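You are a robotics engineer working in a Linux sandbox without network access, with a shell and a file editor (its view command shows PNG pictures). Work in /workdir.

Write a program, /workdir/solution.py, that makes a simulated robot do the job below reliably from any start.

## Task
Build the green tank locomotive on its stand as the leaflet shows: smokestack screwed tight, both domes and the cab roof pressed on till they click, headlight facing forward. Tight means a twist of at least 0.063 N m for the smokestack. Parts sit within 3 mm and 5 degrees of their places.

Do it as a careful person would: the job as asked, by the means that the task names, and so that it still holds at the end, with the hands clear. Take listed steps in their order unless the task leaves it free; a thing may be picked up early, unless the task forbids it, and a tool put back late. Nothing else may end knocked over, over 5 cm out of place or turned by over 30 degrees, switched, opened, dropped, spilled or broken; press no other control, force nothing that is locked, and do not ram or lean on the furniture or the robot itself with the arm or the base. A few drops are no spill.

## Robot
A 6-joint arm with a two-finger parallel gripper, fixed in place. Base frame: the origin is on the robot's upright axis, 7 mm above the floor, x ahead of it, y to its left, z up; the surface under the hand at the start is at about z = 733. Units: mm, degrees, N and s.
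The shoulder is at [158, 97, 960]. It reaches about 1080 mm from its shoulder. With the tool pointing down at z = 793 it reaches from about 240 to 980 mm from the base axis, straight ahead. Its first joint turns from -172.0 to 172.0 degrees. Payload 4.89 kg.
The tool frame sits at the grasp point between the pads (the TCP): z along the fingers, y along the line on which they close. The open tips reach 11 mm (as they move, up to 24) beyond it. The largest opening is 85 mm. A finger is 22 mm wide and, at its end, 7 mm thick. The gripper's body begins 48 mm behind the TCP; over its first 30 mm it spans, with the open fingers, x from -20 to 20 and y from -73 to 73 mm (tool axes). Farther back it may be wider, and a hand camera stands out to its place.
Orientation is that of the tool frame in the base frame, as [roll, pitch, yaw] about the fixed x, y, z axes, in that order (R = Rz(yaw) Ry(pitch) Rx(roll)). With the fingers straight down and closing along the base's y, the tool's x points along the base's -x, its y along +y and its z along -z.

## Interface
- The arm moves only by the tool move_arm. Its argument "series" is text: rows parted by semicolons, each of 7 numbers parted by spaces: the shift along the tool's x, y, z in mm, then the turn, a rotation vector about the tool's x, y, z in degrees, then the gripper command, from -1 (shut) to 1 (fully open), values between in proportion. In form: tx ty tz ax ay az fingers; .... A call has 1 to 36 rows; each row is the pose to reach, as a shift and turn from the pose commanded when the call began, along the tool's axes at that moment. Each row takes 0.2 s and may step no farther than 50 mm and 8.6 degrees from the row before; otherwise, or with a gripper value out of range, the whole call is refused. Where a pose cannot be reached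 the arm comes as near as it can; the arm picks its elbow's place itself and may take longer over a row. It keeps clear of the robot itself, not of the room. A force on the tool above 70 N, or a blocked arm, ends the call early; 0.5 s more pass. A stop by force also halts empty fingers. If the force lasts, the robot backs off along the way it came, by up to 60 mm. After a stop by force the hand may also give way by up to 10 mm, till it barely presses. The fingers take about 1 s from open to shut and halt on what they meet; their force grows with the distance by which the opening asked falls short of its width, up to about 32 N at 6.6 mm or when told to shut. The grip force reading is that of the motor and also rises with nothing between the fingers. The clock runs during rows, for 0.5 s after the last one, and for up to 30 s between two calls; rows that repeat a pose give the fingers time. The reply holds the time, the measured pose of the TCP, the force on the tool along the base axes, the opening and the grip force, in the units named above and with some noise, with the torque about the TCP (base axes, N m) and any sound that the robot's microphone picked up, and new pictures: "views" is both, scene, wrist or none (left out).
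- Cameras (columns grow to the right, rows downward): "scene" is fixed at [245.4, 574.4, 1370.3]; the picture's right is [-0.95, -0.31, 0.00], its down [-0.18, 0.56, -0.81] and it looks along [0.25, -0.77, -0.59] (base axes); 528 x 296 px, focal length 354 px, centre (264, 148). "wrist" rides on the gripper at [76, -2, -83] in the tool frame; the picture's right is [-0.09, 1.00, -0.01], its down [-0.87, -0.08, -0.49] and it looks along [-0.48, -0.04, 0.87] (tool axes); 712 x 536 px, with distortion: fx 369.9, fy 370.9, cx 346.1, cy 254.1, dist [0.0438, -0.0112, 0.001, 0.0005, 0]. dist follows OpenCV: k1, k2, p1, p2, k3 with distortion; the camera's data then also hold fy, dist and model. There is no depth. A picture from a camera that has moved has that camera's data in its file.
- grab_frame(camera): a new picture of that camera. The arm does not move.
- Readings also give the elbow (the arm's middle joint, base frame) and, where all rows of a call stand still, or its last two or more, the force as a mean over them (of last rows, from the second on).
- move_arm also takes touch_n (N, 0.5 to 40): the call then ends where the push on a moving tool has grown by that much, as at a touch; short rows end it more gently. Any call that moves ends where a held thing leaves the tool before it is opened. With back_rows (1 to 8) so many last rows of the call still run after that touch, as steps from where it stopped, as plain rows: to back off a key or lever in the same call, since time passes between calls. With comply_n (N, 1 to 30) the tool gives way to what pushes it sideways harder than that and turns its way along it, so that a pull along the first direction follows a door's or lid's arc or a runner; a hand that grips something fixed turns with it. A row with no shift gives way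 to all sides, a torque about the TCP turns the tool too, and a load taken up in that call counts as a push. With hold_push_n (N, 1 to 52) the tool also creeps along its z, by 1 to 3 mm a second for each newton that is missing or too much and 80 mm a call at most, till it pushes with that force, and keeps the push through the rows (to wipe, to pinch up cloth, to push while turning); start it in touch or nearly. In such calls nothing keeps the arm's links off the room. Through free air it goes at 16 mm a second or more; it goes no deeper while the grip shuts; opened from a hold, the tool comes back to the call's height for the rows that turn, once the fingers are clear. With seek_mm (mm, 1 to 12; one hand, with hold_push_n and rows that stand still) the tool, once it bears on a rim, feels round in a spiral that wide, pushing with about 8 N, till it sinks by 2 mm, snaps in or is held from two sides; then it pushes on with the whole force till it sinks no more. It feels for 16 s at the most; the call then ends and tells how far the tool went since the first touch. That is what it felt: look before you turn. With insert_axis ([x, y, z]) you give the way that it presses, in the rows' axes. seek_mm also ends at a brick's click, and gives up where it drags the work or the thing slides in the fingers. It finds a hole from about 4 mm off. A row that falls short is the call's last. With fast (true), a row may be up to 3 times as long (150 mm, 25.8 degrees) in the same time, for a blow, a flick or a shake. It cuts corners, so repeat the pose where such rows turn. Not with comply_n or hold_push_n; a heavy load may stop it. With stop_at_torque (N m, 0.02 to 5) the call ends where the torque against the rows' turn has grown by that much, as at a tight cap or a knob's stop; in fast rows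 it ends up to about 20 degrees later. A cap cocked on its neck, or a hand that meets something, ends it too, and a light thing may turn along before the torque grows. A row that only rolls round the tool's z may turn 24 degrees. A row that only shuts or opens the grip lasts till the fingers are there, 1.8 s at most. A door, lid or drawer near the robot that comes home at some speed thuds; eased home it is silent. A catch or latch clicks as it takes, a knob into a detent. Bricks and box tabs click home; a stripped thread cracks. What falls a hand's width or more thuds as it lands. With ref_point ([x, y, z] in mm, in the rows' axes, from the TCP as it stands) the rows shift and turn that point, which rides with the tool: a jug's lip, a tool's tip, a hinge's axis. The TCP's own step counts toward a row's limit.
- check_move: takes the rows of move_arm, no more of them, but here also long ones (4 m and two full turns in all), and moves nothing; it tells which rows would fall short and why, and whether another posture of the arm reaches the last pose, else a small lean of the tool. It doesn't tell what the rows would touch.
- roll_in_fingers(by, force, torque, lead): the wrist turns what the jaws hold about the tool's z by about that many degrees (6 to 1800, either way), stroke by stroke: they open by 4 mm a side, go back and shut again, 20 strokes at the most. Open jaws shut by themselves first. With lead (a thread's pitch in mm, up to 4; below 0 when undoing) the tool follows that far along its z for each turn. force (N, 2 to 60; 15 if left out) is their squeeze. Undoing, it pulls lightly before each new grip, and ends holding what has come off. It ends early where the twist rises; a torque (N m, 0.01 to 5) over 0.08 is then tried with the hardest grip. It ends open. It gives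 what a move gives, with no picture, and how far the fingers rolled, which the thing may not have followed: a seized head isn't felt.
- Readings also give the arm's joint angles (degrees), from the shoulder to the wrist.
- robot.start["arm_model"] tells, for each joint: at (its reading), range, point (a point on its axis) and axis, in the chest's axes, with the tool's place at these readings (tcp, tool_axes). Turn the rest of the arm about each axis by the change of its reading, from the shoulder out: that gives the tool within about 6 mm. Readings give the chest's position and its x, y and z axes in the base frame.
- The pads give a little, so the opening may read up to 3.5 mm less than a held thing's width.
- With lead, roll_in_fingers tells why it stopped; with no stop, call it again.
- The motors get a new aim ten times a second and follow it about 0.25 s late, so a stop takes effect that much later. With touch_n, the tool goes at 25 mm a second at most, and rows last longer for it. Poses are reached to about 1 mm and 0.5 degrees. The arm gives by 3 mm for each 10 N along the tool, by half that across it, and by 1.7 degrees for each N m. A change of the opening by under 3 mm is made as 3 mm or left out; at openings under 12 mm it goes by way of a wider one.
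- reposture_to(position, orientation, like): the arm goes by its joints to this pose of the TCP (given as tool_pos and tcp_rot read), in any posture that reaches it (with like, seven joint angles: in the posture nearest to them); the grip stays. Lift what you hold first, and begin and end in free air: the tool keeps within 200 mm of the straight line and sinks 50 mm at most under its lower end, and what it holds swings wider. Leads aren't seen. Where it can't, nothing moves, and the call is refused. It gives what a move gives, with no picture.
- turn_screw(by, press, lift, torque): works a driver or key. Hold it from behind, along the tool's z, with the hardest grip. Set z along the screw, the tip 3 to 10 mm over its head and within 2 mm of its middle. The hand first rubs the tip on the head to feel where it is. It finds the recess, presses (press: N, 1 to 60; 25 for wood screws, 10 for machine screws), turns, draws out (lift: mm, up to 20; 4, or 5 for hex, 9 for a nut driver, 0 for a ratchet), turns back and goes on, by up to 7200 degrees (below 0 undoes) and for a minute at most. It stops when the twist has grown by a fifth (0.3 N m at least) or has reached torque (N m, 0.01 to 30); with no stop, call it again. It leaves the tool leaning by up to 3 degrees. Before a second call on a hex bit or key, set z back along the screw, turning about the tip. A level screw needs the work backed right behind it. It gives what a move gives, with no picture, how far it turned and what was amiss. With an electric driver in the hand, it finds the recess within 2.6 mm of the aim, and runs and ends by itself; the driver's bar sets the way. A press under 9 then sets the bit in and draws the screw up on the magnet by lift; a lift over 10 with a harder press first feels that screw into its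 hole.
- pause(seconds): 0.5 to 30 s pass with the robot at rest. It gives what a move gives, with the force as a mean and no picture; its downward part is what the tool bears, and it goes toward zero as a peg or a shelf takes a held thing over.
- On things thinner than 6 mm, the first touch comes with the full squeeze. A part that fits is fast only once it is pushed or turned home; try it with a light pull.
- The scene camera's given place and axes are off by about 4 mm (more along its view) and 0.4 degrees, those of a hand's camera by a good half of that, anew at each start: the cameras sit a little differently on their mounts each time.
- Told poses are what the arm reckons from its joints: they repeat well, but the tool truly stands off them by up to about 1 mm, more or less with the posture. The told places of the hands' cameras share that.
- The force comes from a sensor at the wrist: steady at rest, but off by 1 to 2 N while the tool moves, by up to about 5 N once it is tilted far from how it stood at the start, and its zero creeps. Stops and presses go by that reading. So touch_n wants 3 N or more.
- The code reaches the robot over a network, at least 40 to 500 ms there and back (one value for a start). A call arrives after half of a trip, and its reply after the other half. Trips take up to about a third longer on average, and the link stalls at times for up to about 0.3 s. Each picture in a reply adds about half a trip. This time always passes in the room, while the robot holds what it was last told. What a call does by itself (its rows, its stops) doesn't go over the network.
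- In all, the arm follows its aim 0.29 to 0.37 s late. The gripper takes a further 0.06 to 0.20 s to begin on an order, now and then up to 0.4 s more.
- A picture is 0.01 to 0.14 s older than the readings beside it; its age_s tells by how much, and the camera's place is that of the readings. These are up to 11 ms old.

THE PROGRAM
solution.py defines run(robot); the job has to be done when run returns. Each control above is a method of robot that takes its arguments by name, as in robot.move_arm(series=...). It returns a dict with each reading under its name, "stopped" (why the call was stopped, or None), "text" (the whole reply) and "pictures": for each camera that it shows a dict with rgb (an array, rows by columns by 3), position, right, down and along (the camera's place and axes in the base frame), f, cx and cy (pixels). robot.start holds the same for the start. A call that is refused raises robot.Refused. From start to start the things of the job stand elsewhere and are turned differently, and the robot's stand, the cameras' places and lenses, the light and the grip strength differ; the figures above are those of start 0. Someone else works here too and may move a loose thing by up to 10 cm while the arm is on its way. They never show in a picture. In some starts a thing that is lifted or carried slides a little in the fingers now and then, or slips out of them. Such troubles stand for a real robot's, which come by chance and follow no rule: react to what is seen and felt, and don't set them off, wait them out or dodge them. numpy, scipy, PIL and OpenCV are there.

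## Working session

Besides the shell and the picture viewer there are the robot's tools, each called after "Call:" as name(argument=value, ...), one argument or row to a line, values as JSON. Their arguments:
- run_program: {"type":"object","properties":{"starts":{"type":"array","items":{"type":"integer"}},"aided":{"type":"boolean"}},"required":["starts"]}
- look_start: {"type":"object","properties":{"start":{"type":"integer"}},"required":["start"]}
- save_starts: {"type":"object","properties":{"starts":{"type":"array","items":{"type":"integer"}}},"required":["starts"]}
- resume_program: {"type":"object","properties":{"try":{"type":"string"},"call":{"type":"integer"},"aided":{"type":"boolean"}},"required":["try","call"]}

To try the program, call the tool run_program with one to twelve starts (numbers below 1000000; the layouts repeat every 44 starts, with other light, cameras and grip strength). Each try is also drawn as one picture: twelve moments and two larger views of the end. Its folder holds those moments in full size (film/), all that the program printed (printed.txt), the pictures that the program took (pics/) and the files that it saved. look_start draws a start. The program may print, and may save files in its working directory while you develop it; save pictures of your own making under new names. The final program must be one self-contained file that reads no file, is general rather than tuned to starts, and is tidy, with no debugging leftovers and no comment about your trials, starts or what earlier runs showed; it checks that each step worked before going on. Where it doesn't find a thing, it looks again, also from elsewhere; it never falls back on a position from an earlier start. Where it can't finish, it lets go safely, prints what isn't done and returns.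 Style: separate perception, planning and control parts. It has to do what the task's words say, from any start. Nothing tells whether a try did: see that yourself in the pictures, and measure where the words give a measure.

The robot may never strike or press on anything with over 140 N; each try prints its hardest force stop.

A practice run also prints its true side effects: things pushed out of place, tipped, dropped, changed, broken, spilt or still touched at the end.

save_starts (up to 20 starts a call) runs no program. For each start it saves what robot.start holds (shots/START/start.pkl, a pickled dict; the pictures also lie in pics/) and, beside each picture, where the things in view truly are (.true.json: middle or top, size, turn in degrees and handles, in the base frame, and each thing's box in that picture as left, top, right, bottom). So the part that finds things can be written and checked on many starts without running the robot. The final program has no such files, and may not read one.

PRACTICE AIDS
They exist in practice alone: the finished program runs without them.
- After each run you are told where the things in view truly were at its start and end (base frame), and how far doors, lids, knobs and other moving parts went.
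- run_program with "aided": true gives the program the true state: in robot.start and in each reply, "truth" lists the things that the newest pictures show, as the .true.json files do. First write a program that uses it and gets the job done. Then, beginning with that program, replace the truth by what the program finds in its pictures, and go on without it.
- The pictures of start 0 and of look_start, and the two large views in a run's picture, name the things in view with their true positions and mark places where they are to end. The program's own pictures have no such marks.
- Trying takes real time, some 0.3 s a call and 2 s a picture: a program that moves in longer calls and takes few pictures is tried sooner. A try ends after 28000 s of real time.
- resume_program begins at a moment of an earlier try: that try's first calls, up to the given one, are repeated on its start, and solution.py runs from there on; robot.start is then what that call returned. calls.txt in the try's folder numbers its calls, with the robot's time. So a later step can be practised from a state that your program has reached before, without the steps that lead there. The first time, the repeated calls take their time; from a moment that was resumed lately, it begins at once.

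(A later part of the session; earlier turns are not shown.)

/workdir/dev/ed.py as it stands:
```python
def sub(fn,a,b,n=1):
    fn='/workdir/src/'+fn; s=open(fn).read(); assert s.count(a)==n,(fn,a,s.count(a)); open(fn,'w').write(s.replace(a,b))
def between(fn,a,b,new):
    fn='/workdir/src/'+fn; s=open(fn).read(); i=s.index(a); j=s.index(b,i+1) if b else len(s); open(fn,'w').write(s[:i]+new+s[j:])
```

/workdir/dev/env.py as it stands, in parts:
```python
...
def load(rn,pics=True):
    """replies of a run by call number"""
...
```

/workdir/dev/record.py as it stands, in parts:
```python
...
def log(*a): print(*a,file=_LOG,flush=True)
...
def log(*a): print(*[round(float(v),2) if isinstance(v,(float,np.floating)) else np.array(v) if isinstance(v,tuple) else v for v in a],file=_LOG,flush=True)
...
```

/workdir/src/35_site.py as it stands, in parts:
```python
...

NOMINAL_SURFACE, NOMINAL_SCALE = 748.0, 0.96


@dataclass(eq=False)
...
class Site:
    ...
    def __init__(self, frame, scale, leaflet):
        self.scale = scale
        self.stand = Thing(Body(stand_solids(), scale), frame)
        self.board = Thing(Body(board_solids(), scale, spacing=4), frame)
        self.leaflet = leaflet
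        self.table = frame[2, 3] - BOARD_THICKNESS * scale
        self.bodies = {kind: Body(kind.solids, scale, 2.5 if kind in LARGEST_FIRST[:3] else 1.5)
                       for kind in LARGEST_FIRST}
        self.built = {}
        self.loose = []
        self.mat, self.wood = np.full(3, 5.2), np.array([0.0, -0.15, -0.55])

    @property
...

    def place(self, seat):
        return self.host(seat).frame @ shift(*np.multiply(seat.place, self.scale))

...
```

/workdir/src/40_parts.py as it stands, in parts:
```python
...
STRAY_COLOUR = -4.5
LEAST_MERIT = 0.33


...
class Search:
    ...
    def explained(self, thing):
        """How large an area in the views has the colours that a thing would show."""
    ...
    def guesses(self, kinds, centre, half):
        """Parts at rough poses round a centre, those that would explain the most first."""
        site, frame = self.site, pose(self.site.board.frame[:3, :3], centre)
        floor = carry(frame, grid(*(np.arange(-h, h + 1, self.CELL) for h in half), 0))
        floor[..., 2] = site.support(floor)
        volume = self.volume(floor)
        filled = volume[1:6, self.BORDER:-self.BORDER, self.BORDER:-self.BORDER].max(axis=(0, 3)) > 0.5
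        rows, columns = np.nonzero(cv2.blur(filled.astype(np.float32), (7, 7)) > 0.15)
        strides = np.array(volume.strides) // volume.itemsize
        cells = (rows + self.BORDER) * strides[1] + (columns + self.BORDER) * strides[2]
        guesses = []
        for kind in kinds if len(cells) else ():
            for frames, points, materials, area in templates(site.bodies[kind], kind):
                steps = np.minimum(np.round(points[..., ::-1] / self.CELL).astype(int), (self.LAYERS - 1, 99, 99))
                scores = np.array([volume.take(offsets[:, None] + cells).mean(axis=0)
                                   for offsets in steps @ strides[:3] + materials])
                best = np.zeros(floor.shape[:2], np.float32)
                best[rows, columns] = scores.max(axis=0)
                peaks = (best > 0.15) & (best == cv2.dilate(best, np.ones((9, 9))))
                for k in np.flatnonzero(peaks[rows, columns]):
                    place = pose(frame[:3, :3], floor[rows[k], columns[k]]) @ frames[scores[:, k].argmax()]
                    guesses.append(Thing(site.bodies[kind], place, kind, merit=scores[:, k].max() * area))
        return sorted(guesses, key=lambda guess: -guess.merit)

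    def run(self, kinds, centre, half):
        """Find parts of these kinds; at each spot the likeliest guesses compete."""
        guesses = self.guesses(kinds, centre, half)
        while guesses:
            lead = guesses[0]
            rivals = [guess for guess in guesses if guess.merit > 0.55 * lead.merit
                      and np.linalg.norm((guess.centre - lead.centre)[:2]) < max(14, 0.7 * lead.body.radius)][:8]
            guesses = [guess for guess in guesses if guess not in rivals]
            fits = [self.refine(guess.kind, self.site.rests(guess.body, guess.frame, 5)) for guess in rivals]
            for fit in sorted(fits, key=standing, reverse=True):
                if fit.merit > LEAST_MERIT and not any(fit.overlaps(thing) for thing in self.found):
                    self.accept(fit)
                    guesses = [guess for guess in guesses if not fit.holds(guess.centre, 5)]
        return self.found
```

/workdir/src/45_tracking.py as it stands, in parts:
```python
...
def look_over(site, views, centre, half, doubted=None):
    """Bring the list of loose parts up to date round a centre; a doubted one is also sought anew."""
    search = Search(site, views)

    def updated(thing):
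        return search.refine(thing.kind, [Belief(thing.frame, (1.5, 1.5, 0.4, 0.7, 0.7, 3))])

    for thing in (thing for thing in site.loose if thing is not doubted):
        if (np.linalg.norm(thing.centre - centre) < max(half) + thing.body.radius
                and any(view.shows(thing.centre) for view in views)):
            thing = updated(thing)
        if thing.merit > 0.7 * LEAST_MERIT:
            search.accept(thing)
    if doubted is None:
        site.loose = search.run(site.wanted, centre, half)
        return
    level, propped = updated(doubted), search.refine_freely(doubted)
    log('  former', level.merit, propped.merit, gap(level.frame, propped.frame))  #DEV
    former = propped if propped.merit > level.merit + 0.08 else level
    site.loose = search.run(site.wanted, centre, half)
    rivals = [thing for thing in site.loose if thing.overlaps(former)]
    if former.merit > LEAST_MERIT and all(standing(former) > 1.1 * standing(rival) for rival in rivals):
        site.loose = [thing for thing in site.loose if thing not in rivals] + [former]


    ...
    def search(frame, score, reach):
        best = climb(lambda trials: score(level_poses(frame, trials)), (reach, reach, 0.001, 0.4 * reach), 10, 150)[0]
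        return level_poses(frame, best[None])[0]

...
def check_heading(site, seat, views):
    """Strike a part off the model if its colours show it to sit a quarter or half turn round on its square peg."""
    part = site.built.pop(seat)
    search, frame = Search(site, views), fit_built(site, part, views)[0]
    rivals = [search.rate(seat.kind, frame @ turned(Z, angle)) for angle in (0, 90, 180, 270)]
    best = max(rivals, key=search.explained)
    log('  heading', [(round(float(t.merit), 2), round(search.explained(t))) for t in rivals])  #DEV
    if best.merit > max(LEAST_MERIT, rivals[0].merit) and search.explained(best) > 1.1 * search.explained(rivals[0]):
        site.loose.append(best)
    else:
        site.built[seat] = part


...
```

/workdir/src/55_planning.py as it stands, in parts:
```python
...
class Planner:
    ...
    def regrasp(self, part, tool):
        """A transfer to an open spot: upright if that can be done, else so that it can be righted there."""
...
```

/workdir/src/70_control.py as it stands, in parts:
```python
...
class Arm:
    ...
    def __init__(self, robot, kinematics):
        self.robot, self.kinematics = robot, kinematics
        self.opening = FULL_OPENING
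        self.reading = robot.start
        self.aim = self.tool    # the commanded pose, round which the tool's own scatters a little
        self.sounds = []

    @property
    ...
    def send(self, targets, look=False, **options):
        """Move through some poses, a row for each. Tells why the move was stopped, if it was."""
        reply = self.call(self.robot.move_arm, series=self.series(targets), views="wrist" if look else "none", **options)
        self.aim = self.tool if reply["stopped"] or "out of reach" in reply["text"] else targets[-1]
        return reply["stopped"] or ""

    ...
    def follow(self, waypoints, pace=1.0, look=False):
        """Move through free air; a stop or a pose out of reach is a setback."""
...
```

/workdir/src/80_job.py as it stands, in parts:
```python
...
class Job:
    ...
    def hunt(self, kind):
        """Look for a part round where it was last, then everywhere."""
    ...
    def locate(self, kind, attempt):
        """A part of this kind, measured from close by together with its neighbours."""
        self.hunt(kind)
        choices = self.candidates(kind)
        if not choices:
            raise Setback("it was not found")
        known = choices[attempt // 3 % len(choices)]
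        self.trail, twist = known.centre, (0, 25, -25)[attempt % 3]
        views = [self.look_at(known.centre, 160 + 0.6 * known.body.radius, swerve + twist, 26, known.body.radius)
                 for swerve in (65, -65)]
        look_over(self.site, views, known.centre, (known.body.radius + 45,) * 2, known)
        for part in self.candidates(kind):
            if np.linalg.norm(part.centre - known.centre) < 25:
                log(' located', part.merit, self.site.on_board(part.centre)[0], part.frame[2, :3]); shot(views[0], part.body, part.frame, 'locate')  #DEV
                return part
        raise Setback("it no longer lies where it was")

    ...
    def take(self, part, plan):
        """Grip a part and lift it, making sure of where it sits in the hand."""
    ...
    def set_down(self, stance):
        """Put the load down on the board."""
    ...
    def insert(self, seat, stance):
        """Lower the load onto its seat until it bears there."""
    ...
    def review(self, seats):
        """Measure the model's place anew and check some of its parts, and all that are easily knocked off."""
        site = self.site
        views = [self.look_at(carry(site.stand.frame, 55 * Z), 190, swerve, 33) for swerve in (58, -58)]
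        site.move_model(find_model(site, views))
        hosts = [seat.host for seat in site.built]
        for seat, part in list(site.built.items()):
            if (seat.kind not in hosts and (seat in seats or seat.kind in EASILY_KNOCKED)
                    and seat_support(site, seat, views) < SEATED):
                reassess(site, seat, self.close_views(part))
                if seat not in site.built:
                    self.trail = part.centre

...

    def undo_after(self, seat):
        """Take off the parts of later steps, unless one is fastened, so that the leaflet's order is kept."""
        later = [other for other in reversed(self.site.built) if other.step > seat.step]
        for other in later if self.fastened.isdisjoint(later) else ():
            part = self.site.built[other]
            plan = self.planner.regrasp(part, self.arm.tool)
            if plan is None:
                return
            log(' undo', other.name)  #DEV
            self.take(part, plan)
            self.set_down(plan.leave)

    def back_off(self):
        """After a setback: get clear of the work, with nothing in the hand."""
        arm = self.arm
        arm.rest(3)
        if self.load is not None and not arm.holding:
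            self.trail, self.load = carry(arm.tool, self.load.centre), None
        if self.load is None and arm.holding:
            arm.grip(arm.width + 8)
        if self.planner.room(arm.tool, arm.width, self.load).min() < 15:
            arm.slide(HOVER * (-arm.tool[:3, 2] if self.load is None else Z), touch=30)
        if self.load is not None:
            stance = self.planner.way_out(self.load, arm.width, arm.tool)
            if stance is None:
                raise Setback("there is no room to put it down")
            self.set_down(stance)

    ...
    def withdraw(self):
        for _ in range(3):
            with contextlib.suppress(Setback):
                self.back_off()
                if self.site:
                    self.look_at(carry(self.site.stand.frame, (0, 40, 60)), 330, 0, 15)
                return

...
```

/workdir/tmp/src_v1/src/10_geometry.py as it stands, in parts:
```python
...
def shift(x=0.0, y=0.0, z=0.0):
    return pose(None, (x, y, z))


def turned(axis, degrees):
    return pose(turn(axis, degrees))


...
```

```bash
cd /workdir && for r in 2 5 8 10 22; do grep -E "rolled" runs/025_start$r/log.txt | sed 's/.*\[/[/' | tr '\n' ' '; echo; done; cat > tmp/q.py <<'E'
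import sys; sys.path.insert(0,'dev')
from env import *
R=load('025_start12')
for n in range(340,362):
    r=R[n]
    if 'tool_pos' in r: print(n,r['call'],{k:v for k,v in r['kw'].items() if k not in('series','views')},r['kw'].get('series','').split(';')[-1],r['time_s'],r['tool_pos'],r['tcp_rot'],r['ft_force'],r['width'],r.get('heard'),str(r['stopped'])[:30])
print(R[345]['text'][-400:])
E
python tmp/q.py
```

```text
[ 0.39 -0.49 -0.48]  [-0.11 -0.49 -4.48]  [ -2.21  -2.59 -10.38]  [ 0.09 -1.09 -3.58]  
[ 1.09 -0.46 -1.37]  [ 0.29 -0.46 -4.47]  
[-0.6  -0.1  -0.66]  [ 0.5  -2.5  -4.36]  [ 0.2  -2.6  -3.56]  
[-0.5   0.26 -0.79]  [-0.1  -1.64 -4.29]  
[-0.33 -0.09 -0.72]  [-0.83 -0.19 -6.12]  
341 move_arm {} 54.164 43.469 -6.499 0.828 19.190 4.894 -0.347 904.0 [577.2, -474.7, 893.7] [179.8, -0.1, 60.0] [-0.7, 0.0, -0.1] 27.9 None None
342 move_arm {} -0.335 0.670 10.076 0.040 -0.020 -0.000 -0.347 905.3 [577.2, -475.1, 883.0] [179.8, -0.1, 60.0] [-0.4, 0.5, -0.3] 27.9 None None
343 move_arm {'touch_n': 6} -0.007 -0.014 19.936 0.000 0.000 0.000 -0.347 907.2 [577.6, -475.6, 863.0] [179.8, -0.1, 60.0] [-0.5, 0.2, -0.4] 28.5 None None
344 roll_in_fingers {'by': 480, 'force': 5, 'torque': 0.04, 'lead': 0.8}  946.2 [577.5, -476.1, 862.4] [-179.9, 0.1, 120.0] [-0.3, 0.4, -0.7] 21.7 None None
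345 move_arm {} 0.000 0.000 0.000 0.000 0.000 0.000 -0.817 948.4 [577.5, -476.1, 862.4] [-179.9, 0.1, 120.0] [-0.5, 0.4, -0.6] 15.2 None None
346 move_arm {'hold_push_n': 12.0, 'stop_at_torque': 0.12} 0.000 0.000 0.000 0.000 -0.000 22.400 -0.817 956.4 [577.7, -476.8, 862.2] [180.0, 0.5, 97.8] [-2.1, 2.3, 11.6] 15.2 None None
347 move_arm {} 0.000 0.000 0.000 0.000 0.000 0.000 -0.489 958.4 [577.6, -476.8, 862.2] [179.9, 0.4, 97.8] [-0.2, 0.2, -0.7] 21.7 None None
348 move_arm {} 0.706 -0.004 -0.205 0.101 0.296 -22.200 -0.489 959.8 [577.9, -476.0, 858.5] [179.9, 0.0, 120.0] [-0.3, 0.3, 5.5] 21.7 None None
349 roll_in_fingers {'by': 480, 'force': 5, 'torque': 0.04, 'lead': 0.8}  999.5 [577.5, -476.0, 858.9] [-179.9, -0.2, -8.6] [-0.3, 0.3, -0.4] 21.7 None None
350 move_arm {} 0.000 0.000 0.000 0.000 0.000 0.000 -0.817 1001.7 [577.5, -475.9, 858.9] [-179.9, -0.2, -8.6] [-0.5, 0.1, -0.1] 15.2 None None
351 move_arm {'hold_push_n': 12.0, 'stop_at_torque': 0.12} 0.000 0.000 0.000 0.000 0.000 22.400 -0.817 1009.7 [577.8, -476.5, 858.4] [-180.0, -0.3, -30.7] [-0.7, 3.2, 12.0] 15.2 None None
352 move_arm {} 0.000 0.000 0.000 0.000 0.000 0.000 -0.489 1011.7 [577.8, -476.5, 858.5] [-180.0, -0.3, -30.7] [-0.6, 0.3, -0.4] 22.0 None None
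353 move_arm {} -0.511 -0.277 -0.403 0.195 -0.118 -22.100 -0.489 1013.1 [578.8, -476.4, 857.7] [-179.6, -0.7, -8.9] [2.8, -0.2, 9.1] 22.0 None None
354 roll_in_fingers {'by': 480, 'force': 5, 'torque': 0.04, 'lead': 0.8}  1037.5 [577.5, -475.7, 859.0] [-179.6, -0.8, 104.9] [-0.4, 0.4, -0.1] 21.7 None the twist at the wrist rose to
355 move_arm {} 0.000 0.000 0.000 0.000 0.000 0.000 -0.817 1039.7 [577.5, -475.7, 859.0] [-179.6, -0.8, 104.9] [-0.3, 0.2, -0.3] 15.2 None None
356 move_arm {'hold_push_n': 12.0, 'stop_at_torque': 0.12} 0.000 0.000 0.000 -0.000 0.000 22.400 -0.817 1045.6 [577.7, -476.1, 858.9] [-179.7, -0.3, 95.0] [-0.4, -0.2, 0.7] 15.2 None stopped in row 21: the torque 
357 move_arm {} 0.000 0.000 0.000 0.000 0.000 0.000 -0.489 1047.2 [577.7, -476.2, 858.9] [-179.7, -0.3, 95.0] [-0.3, 0.4, 0.0] 22.3 None None
358 move_arm {} 0.516 -0.156 -0.096 0.195 0.438 -9.902 -0.489 1048.6 [577.8, -476.0, 858.9] [-179.4, -0.8, 105.0] [-0.4, 0.2, -0.3] 22.3 None None
359 move_arm {'touch_n': 15} 0.586 -0.293 -41.995 0.000 0.000 0.000 -0.489 1051.5 [577.9, -475.8, 900.5] [-179.4, -0.8, 104.9] [-0.4, 0.1, -0.7] 22.3 None None
361 move_arm {} -31.981 -59.776 -4.024 -12.560 -17.226 -75.406 1.000 1055.1 [528.6, -522.2, 905.0] [180.0, 19.1, -178.9] [0.1, 0.7, -0.3] 85.2 None None
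4]
tcp_rot: [-179.9, 0.1, 120.0]
ft_force: [-0.5, 0.4, -0.6]
mean force: [-0.38, 0.33, -0.47]
ft_torque: [-0.07, -0.07, 0.0]
width: 15.2
finger_force: 60.2
joint angles: [-53.5, 36.3, 0.0, 84.0, 120.4, 90.1, 6.4]
elbow: [215.0, -198.2, 1302.0]
joints allow a turn about the tool's z of: [160.0, -180.0]
chest position: [0.1, 0.0, 960.0]
chest axes: [[1.0, 0.0, 0.0], [0.0, 1.0, 0.0], [0.0, 0.0, 1.0]]
```

```bash
cd /workdir && cat > tmp/e.py <<'E'
import sys; sys.path.insert(0,'dev')
from ed import *
sub('70_control.py','''        self.aim = self.tool
        self.send([start @ turned(Z, 10), start, start])
''','''        self.follow([self.aim @ shift(z=-9)])
        self.follow([start @ shift(z=-5), start])
''')
between('80_job.py','    def undo_after','    def back_off','''    def undo_after(self, seat):
        """Take off the parts of later steps that come off freely, to make room and to keep the leaflet's order."""
        site = self.site
        for other in [other for other in reversed(site.built) if other.step > seat.step and other not in self.fastened]:
            part = site.built[other]
            if not site.carries(other) and (plan := self.planner.regrasp(part, self.arm.tool)):
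                log(' undo', other.name)  #DEV
                self.take(part, plan)
                self.set_down(plan.leave)

''')
sub('35_site.py','''    def place(self, seat):''','''    def carries(self, seat):
        """Whether another part is built on the one in this seat."""
        return any(other.host is seat.kind for other in self.built)

    def place(self, seat):''')
sub('80_job.py','''        hosts = [seat.host for seat in site.built]
''','')
sub('80_job.py','if (seat.kind not in hosts and (','if (not site.carries(seat) and (')
E
python tmp/e.py; python dev/build.py dev/record.py
```

```text
2467 lines
```

Call:
resume_program(
  try="025_start12",
  call=393,
)

```text
start 12: the program ran to its end; ended at 1156 s after 0 calls; force stops 0; side effects: none; picture: runs/026_start12/film.png
truly, at the start (base frame, mm): red driving wheelset middle [564.0, -236.0, 753.0], turned -168.0 degrees; red driving wheelset middle [833.0, -308.0, 757.0], turned -156.0 degrees; red driving wheelset middle [700.0, -403.0, 757.0], turned 131.0 degrees; can motor middle [820.0, -409.0, 761.0], turned -140.0 degrees; cylinder block middle [577.0, -627.0, 744.0], turned -53.0 degrees; running board middle [312.0, -411.0, 753.0], turned 22.0 degrees; side tank middle [738.0, -306.0, 757.0], turned -54.0 degrees; side tank middle [722.0, -179.0, 757.0], turned 4.0 degrees; green boiler middle [311.0, -737.0, 766.0], turned -27.0 degrees; green cab middle [183.0, -711.0, 763.0], turned 79.0 degrees; coal bunker middle [380.0, -507.0, 756.0], turned -14.0 degrees; cab roof middle [334.0, -625.0, 751.0], turned 56.0 degrees; smokestack middle [454.0, -360.0, 751.0], turned -79.0 degrees; green sand dome middle [561.0, -573.0, 751.0], turned -2.0 degrees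; brass steam dome middle [418.0, -609.0, 753.0], turned -20.0 degrees; tank locomotive kit board middle [500.0, -470.0, 742.0], turned -145.0 degrees
truly, at the end (base frame, mm): running board middle [526.0, -508.0, 789.0], turned -147.0 degrees; side tank middle [512.0, -490.0, 806.0], turned 32.0 degrees; side tank middle [534.0, -530.0, 810.0], turned 34.0 degrees; green boiler middle [547.0, -494.0, 815.0], turned -148.0 degrees; green cab middle [481.0, -538.0, 815.0], turned 34.0 degrees; coal bunker middle [457.0, -554.0, 806.0], turned 34.0 degrees; red headlight middle [254.0, -581.0, 751.0], turned 94.0 degrees; cab roof middle [334.0, -625.0, 751.0], turned 56.0 degrees; smokestack middle [578.0, -475.0, 841.0], turned 148.0 degrees; green sand dome middle [545.0, -358.0, 751.0], turned -1.0 degrees; brass steam dome middle [418.0, -609.0, 753.0], turned -20.0 degrees; locomotive frame stand middle [526.0, -508.0, 772.0], turned -147.0 degrees; tank locomotive kit board middle [500.0, -470.0, 742.0], turned -145.0 degrees; tank locomotive leaflet middle [659.0, -736.0, 868.0], turned -146.0 degrees
Traceback (most recent call last):
  File "solution.py", line 2441, in run
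    try: _run(_ROBOT)
         ~~~~^^^^^^^^
  File "solution.py", line 2403, in run
    Job(robot).run()
    ~~~^^^^^^^
  File "solution.py", line 2458, in _i
    real=robot.start; robot.start=self.first=self.state['start']; _init(self,robot); self.arm.reading=robot.start=real; self.arm.aim=self.arm.tool
                                             ~~~~~~~~~~^^^^^^^^^
TypeError: 'NoneType' object is not subscriptable
```

Call:
resume_program(
  try="025_start12",
  call=369,
)

```text
start 12: the program ran to its end; ended at 1602 s after 208 calls; force stops 0; side effects: none; picture: runs/027_start12/film.png
truly, at the start (base frame, mm): red driving wheelset middle [564.0, -236.0, 753.0], turned -168.0 degrees; red driving wheelset middle [833.0, -308.0, 757.0], turned -156.0 degrees; red driving wheelset middle [700.0, -403.0, 757.0], turned 131.0 degrees; can motor middle [820.0, -409.0, 761.0], turned -140.0 degrees; cylinder block middle [577.0, -627.0, 744.0], turned -53.0 degrees; running board middle [312.0, -411.0, 753.0], turned 22.0 degrees; side tank middle [738.0, -306.0, 757.0], turned -54.0 degrees; side tank middle [722.0, -179.0, 757.0], turned 4.0 degrees; green boiler middle [311.0, -737.0, 766.0], turned -27.0 degrees; green cab middle [183.0, -711.0, 763.0], turned 79.0 degrees; coal bunker middle [380.0, -507.0, 756.0], turned -14.0 degrees; cab roof middle [334.0, -625.0, 751.0], turned 56.0 degrees; smokestack middle [454.0, -360.0, 751.0], turned -79.0 degrees; green sand dome middle [561.0, -573.0, 751.0], turned -2.0 degrees; brass steam dome middle [418.0, -609.0, 753.0], turned -20.0 degrees; tank locomotive kit board middle [500.0, -470.0, 742.0], turned -145.0 degrees
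truly, at the end (base frame, mm): cylinder block middle [583.0, -471.0, 779.0], turned -147.0 degrees; running board middle [527.0, -509.0, 789.0], turned -146.0 degrees; side tank middle [513.0, -491.0, 806.0], turned 32.0 degrees; side tank middle [538.0, -528.0, 806.0], turned 33.0 degrees; green boiler middle [547.0, -495.0, 815.0], turned -147.0 degrees; green cab middle [482.0, -538.0, 815.0], turned 33.0 degrees; coal bunker middle [458.0, -555.0, 806.0], turned -146.0 degrees; red headlight middle [593.0, -466.0, 836.0], turned -146.0 degrees; cab roof middle [482.0, -538.0, 840.0], turned 33.0 degrees; smokestack middle [578.0, -475.0, 841.0], turned 148.0 degrees; green sand dome middle [549.0, -494.0, 837.0], turned 15.0 degrees; brass steam dome middle [520.0, -512.0, 839.0], turned -10.0 degrees; locomotive frame stand middle [527.0, -509.0, 772.0], turned -146.0 degrees; tank locomotive kit board middle [500.0, -470.0, 742.0], turned -145.0 degrees; tank locomotive leaflet middle [659.0, -736.0, 868.0], turned -146.0 degrees
The locomotive is built.
```

```bash
cd /workdir && grep -h "seated.*wheelset" runs/02[125]*/log.txt | awk '{printf "%s/%s ", $4,$5}'; echo; sed -n '/^front wheelset 0/,/^cylinder/p' runs/025_start10/log.txt | grep -v "model" | cut -c1-150; cat dev/loc.py
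```

```text
0.92/1.15 0.66/0.07 0.52/0.67 0.53/0.53 0.68/0.73 0.46/1.28 0.7/0.22 0.62/0.19 0.92/1.05 0.7/0.75 0.79/0.33 0.63/1.28 0.83/1.84 0.41/0.77 0.95/0.79 0.53/0.84 0.53/0.17 1.05/0.4 0.37/0.46 0.47/1.99 0.48/0.26 0.57/0.35 0.37/0.34 0.21/0.36 0.47/0.12 0.46/0.17 1.04/0.8 0.49/0.29 0.44/0.51 0.93/0.9 0.88/0.55 0.68/0.27 0.58/1.66 0.62/0.11 0.21/0.17 0.81/0.98 0.51/0.26 0.25/0.31 0.35/0.7 0.45/0.22 0.14/0.75 0.44/0.53 
front wheelset 0 call 68 177.8
  former 0.42 0.44 [ 1.69 44.03]
 located 0.42 [ 38.02 215.6   10.71] [-0.05 -0.26  0.97]
 plan 37.55 1.84 2.09 53.55 53.55 [-0.   -0.   -1.    0.    0.   13.56]
  grip 37.55 37.5 42.8 [0.2 0.7 1.2] [ 0.45 -0.6  -0.14]
  hand [-0.06  0.29 -0.49 -0.56  0.04 -0.12] [ 1.62  0.32  1.07 -0.66 -1.98 -0.28] [0.57 0.58 0.67] 
  hand [-0.16 -0.11 -0.27 -0.4   0.01  0.02] [ 1.7  -0.09  0.95 -0.53  6.39 -0.15] [0.55 0.57 0.62] 
  host [ 0.27  0.12 -0.1   0.14  0.1   0.07] [   0.57 3065.23]
  lowered [-0.53 -0.11 16.57] [0.2 0.  0. ] 
  lowered [ 0.33 -0.51 18.07] [-1.1 -1.1  0.2] 
  lowered [0.59 0.38 2.37] [0.1 0.  0.9] 
  lowered [-0.51 -0.64  2.27] [-0.1  0.1  0.9] 
  lowered [-0.33  0.43  2.37] [ 0.  -0.3  0.8] 
  lowered [ 1.2  -1.01  2.37] [-0.1 -0.5  0.6] 
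  lowered [-0.46 -0.    2.27] [0.5 0.1 0.3] 
  pushed [0.93 0.75 2.37] [-0.2 -0.2  1.4] 
  seated front wheelset 1.04 0.8 0.58 793.94
cylinder block 0 call 104 259.7
"""python loc.py run kind call call ..: redo a close look"""
from env import *
rn,kind=sys.argv[1],KINDS[sys.argv[2]]; ns=list(map(int,sys.argv[3:])); R=load(rn); s=state(rn,ns[0])
ns=[n for n in range(ns[0],ns[-1]+1) if R[n].get('pictures')]; V=[View(full(R[n]),correction=s.C) for n in ns]; print(ns)
known=max((t for t in s.loose if t.kind is kind),key=lambda t:t.merit); print('known',known.merit,s.on_board(known.centre),known.frame[2,:3])
L=[draw(v,placed([known]),(known.body,known.frame)) for v in V]
S=Search(s,V); t=S.refine(kind,[Belief(known.frame,(1.5,1.5,.4,.7,.7,3))]); print('refined',t.merit,S.colour_score(t.body,t.frame,300)(t.frame[None]),edge_support(t.body,t.frame,V))
for v,e in zip(V,S.evidence):
    w=View(full(R[ns[0]])); w.__dict__.update(v.__dict__); w.rgb=np.repeat(127+127*e[...,kind.solids[0].material,None],3,2); L.append(draw(w,[],(known.body,known.frame)))
look_over(s,V,known.centre,(known.body.radius+45,)*2,known)
near=[t for t in s.loose if np.linalg.norm(t.centre-known.centre)<70]
for t in near: print(t.kind.name,t.merit,s.on_board(t.centre)[0],t.frame[2,:3])
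L+=[draw(v,placed(near),(known.body,known.frame)) for v in V]; sheet(L,6)
```

```bash
cd /workdir && python dev/loc.py 025_start5 cab 214 218 && cp tmp/a.jpg tmp/b1.jpg && python dev/loc.py 025_start12 cab 263 267 && cp tmp/a.jpg tmp/b2.jpg && python dev/loc.py 025_start12 "cylinder block" 89 93 && cp tmp/a.jpg tmp/b3.jpg && python dev/loc.py 025_start10 wheelset 69 73 && python -c "
import cv2,numpy as np
im=np.vstack([cv2.imread(f'tmp/{n}.jpg') for n in('b1','b2','b3','a')]); cv2.imwrite('tmp/a.jpg',cv2.resize(im,None,fx=.8,fy=.8,interpolation=cv2.INTER_AREA))"
```

```text
[215, 217]
known 0.47294926087627887 (array([-316.69,  228.44,   12.9 ]), np.float64(-23.43671820808467)) [0.   0.01 1.  ]
refined 0.3518549820084263 [0.33] (np.float64(0.6089922924343782), np.float64(4328.91479453736))
  former 0.3518549820084263 0.34985728178216446 (0.17285494795971568, 0.13220016227858358)
cab 0.35425533797699293 [-316.26  228.47   13.05] [-0.01  0.    1.  ]
[264, 266]
known 0.5661691353951336 (array([-417.01,   30.73,   19.72]), np.float64(-17.011861641131475)) [ 0.14 -0.13  0.98]
refined 0.4094735383177903 [0.4] (np.float64(0.647152739861935), np.float64(3205.3812261217463))
  former 0.4094735383177903 0.40841359552641743 (0.01871799770165968, 0.022443338876602666)
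cab 0.4088526513695821 [-417.     30.78   20.15] [ 0.14 -0.14  0.98]
[90, 92]
known 0.42001677925097264 (array([ -27.35, -131.01,    1.02]), np.float64(-26.005390902303418)) [ 1.  0. -0.]
refined 0.40520016488891436 [0.47] (np.float64(0.5892241891841316), np.float64(1259.4962263069942))
  former 0.40520016488891436 0.4059320842637205 (0.17719593124113234, 0.8138472809780689)
sand dome 0.9148266903941406 [ -8.48 -75.05   7.5 ] [-0.   -0.01  1.  ]
cylinder block 0.40334363428269604 [ -27.21 -131.23    0.96] [ 1.    0.   -0.04]
[70, 72]
known 0.4532000201979205 (array([ 38.72, 215.45,  10.07]), np.float64(-10.44908907673684)) [-0.18 -0.25  0.95]
refined 0.42266713633736286 [0.53] (np.float64(0.6116838872739371), np.float64(1209.0490212381303))
  former 0.42266713633736286 0.4370913246697541 (1.693591822684737, 44.03015725755342)
smokestack 0.7362104783215808 [ 76.5  182.79   7.72] [ 1.   -0.02  0.03]
wheelset 0.4194731041090257 [ 38.02 215.6   10.71] [-0.05 -0.26  0.97]
```

View /workdir/tmp/a.jpg

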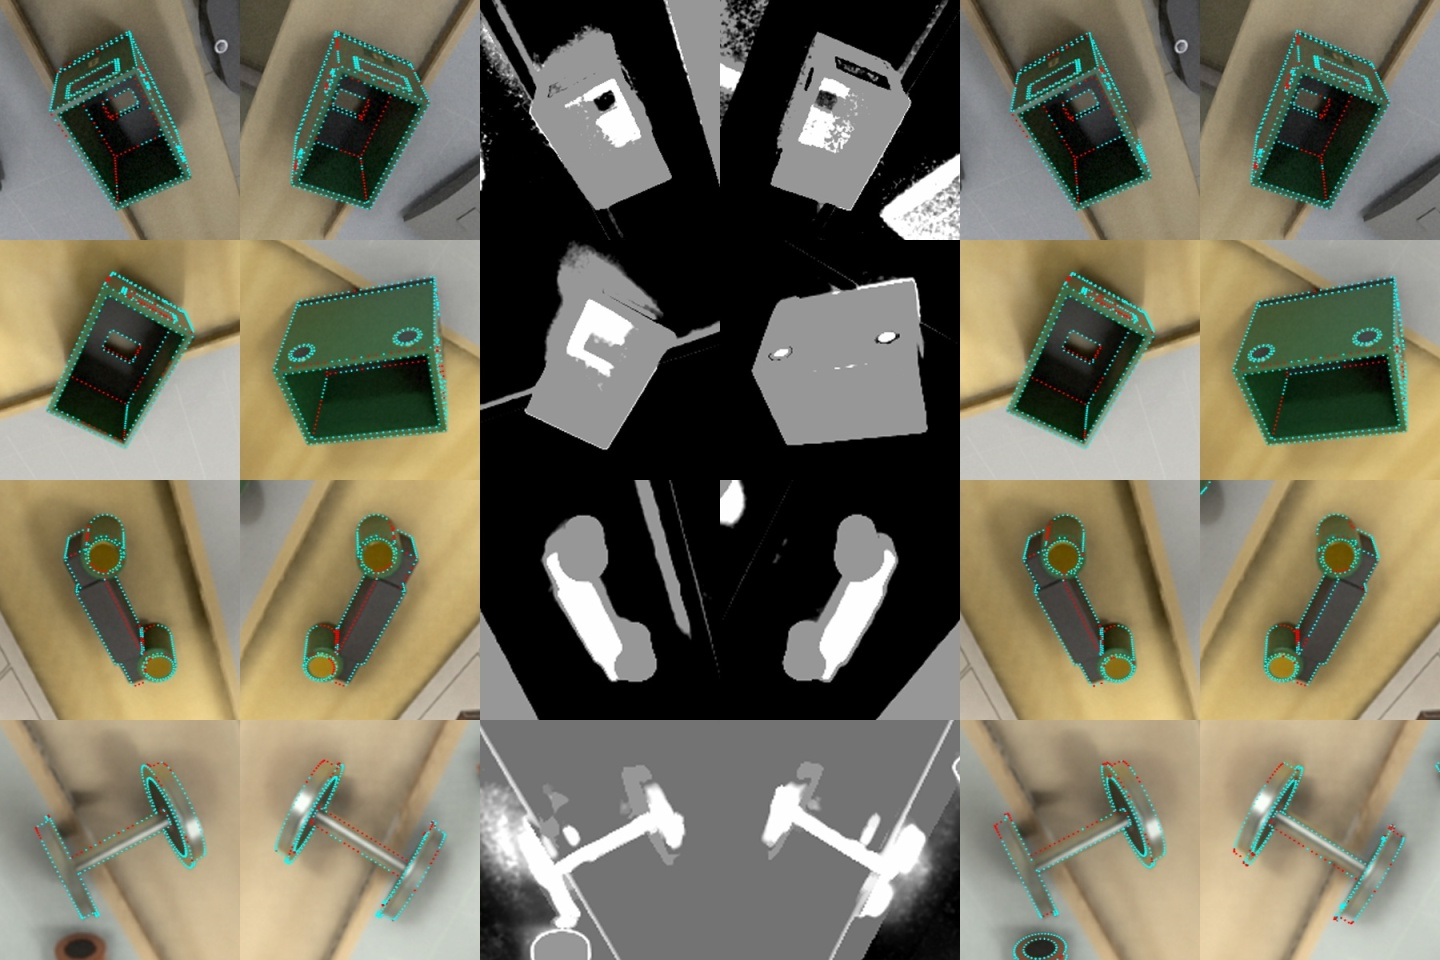

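```bash
cd /workdir && cat > tmp/e.py <<'E'
import sys; sys.path.insert(0,'dev')
from ed import *
sub('40_parts.py','LEAST_MERIT = 0.33\n','')
sub('40_parts.py','fit.merit > LEAST_MERIT and','fit.merit > self.site.least_merit and')
sub('40_parts.py','(best > 0.15) &','(best > 0.45 * site.least_merit) &')
sub('35_site.py','NOMINAL_SURFACE, NOMINAL_SCALE = 748.0, 0.96\n','NOMINAL_SURFACE, NOMINAL_SCALE = 748.0, 0.96\nLEAST_MERIT = 0.33      # how well a part has to match the pictures at first, from 0 to 1\n')
sub('35_site.py','''        self.loose = []
''','''        self.loose = []
        self.least_merit = LEAST_MERIT
''')
sub('45_tracking.py','0.7 * LEAST_MERIT','0.7 * site.least_merit')
sub('45_tracking.py','former.merit > LEAST_MERIT','former.merit > 0.85 * site.least_merit')
sub('45_tracking.py','best.merit > max(LEAST_MERIT, rivals[0].merit) and search.explained(best) > 1.1 *','best.merit > rivals[0].merit and search.explained(best) > 1.15 *')
sub('80_job.py','''        self.hunt(kind)
        choices''','''        self.site.least_merit = LEAST_MERIT * max(0.65, 1 - 0.07 * attempt)
        self.hunt(kind)
        choices''')
sub('80_job.py','(0, 40, 60)), 330, 0, 15)','(0, 0, 60)), 330, 0, 42)')
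E
python tmp/e.py; python dev/build.py dev/record.py
```

```text
2469 lines
```

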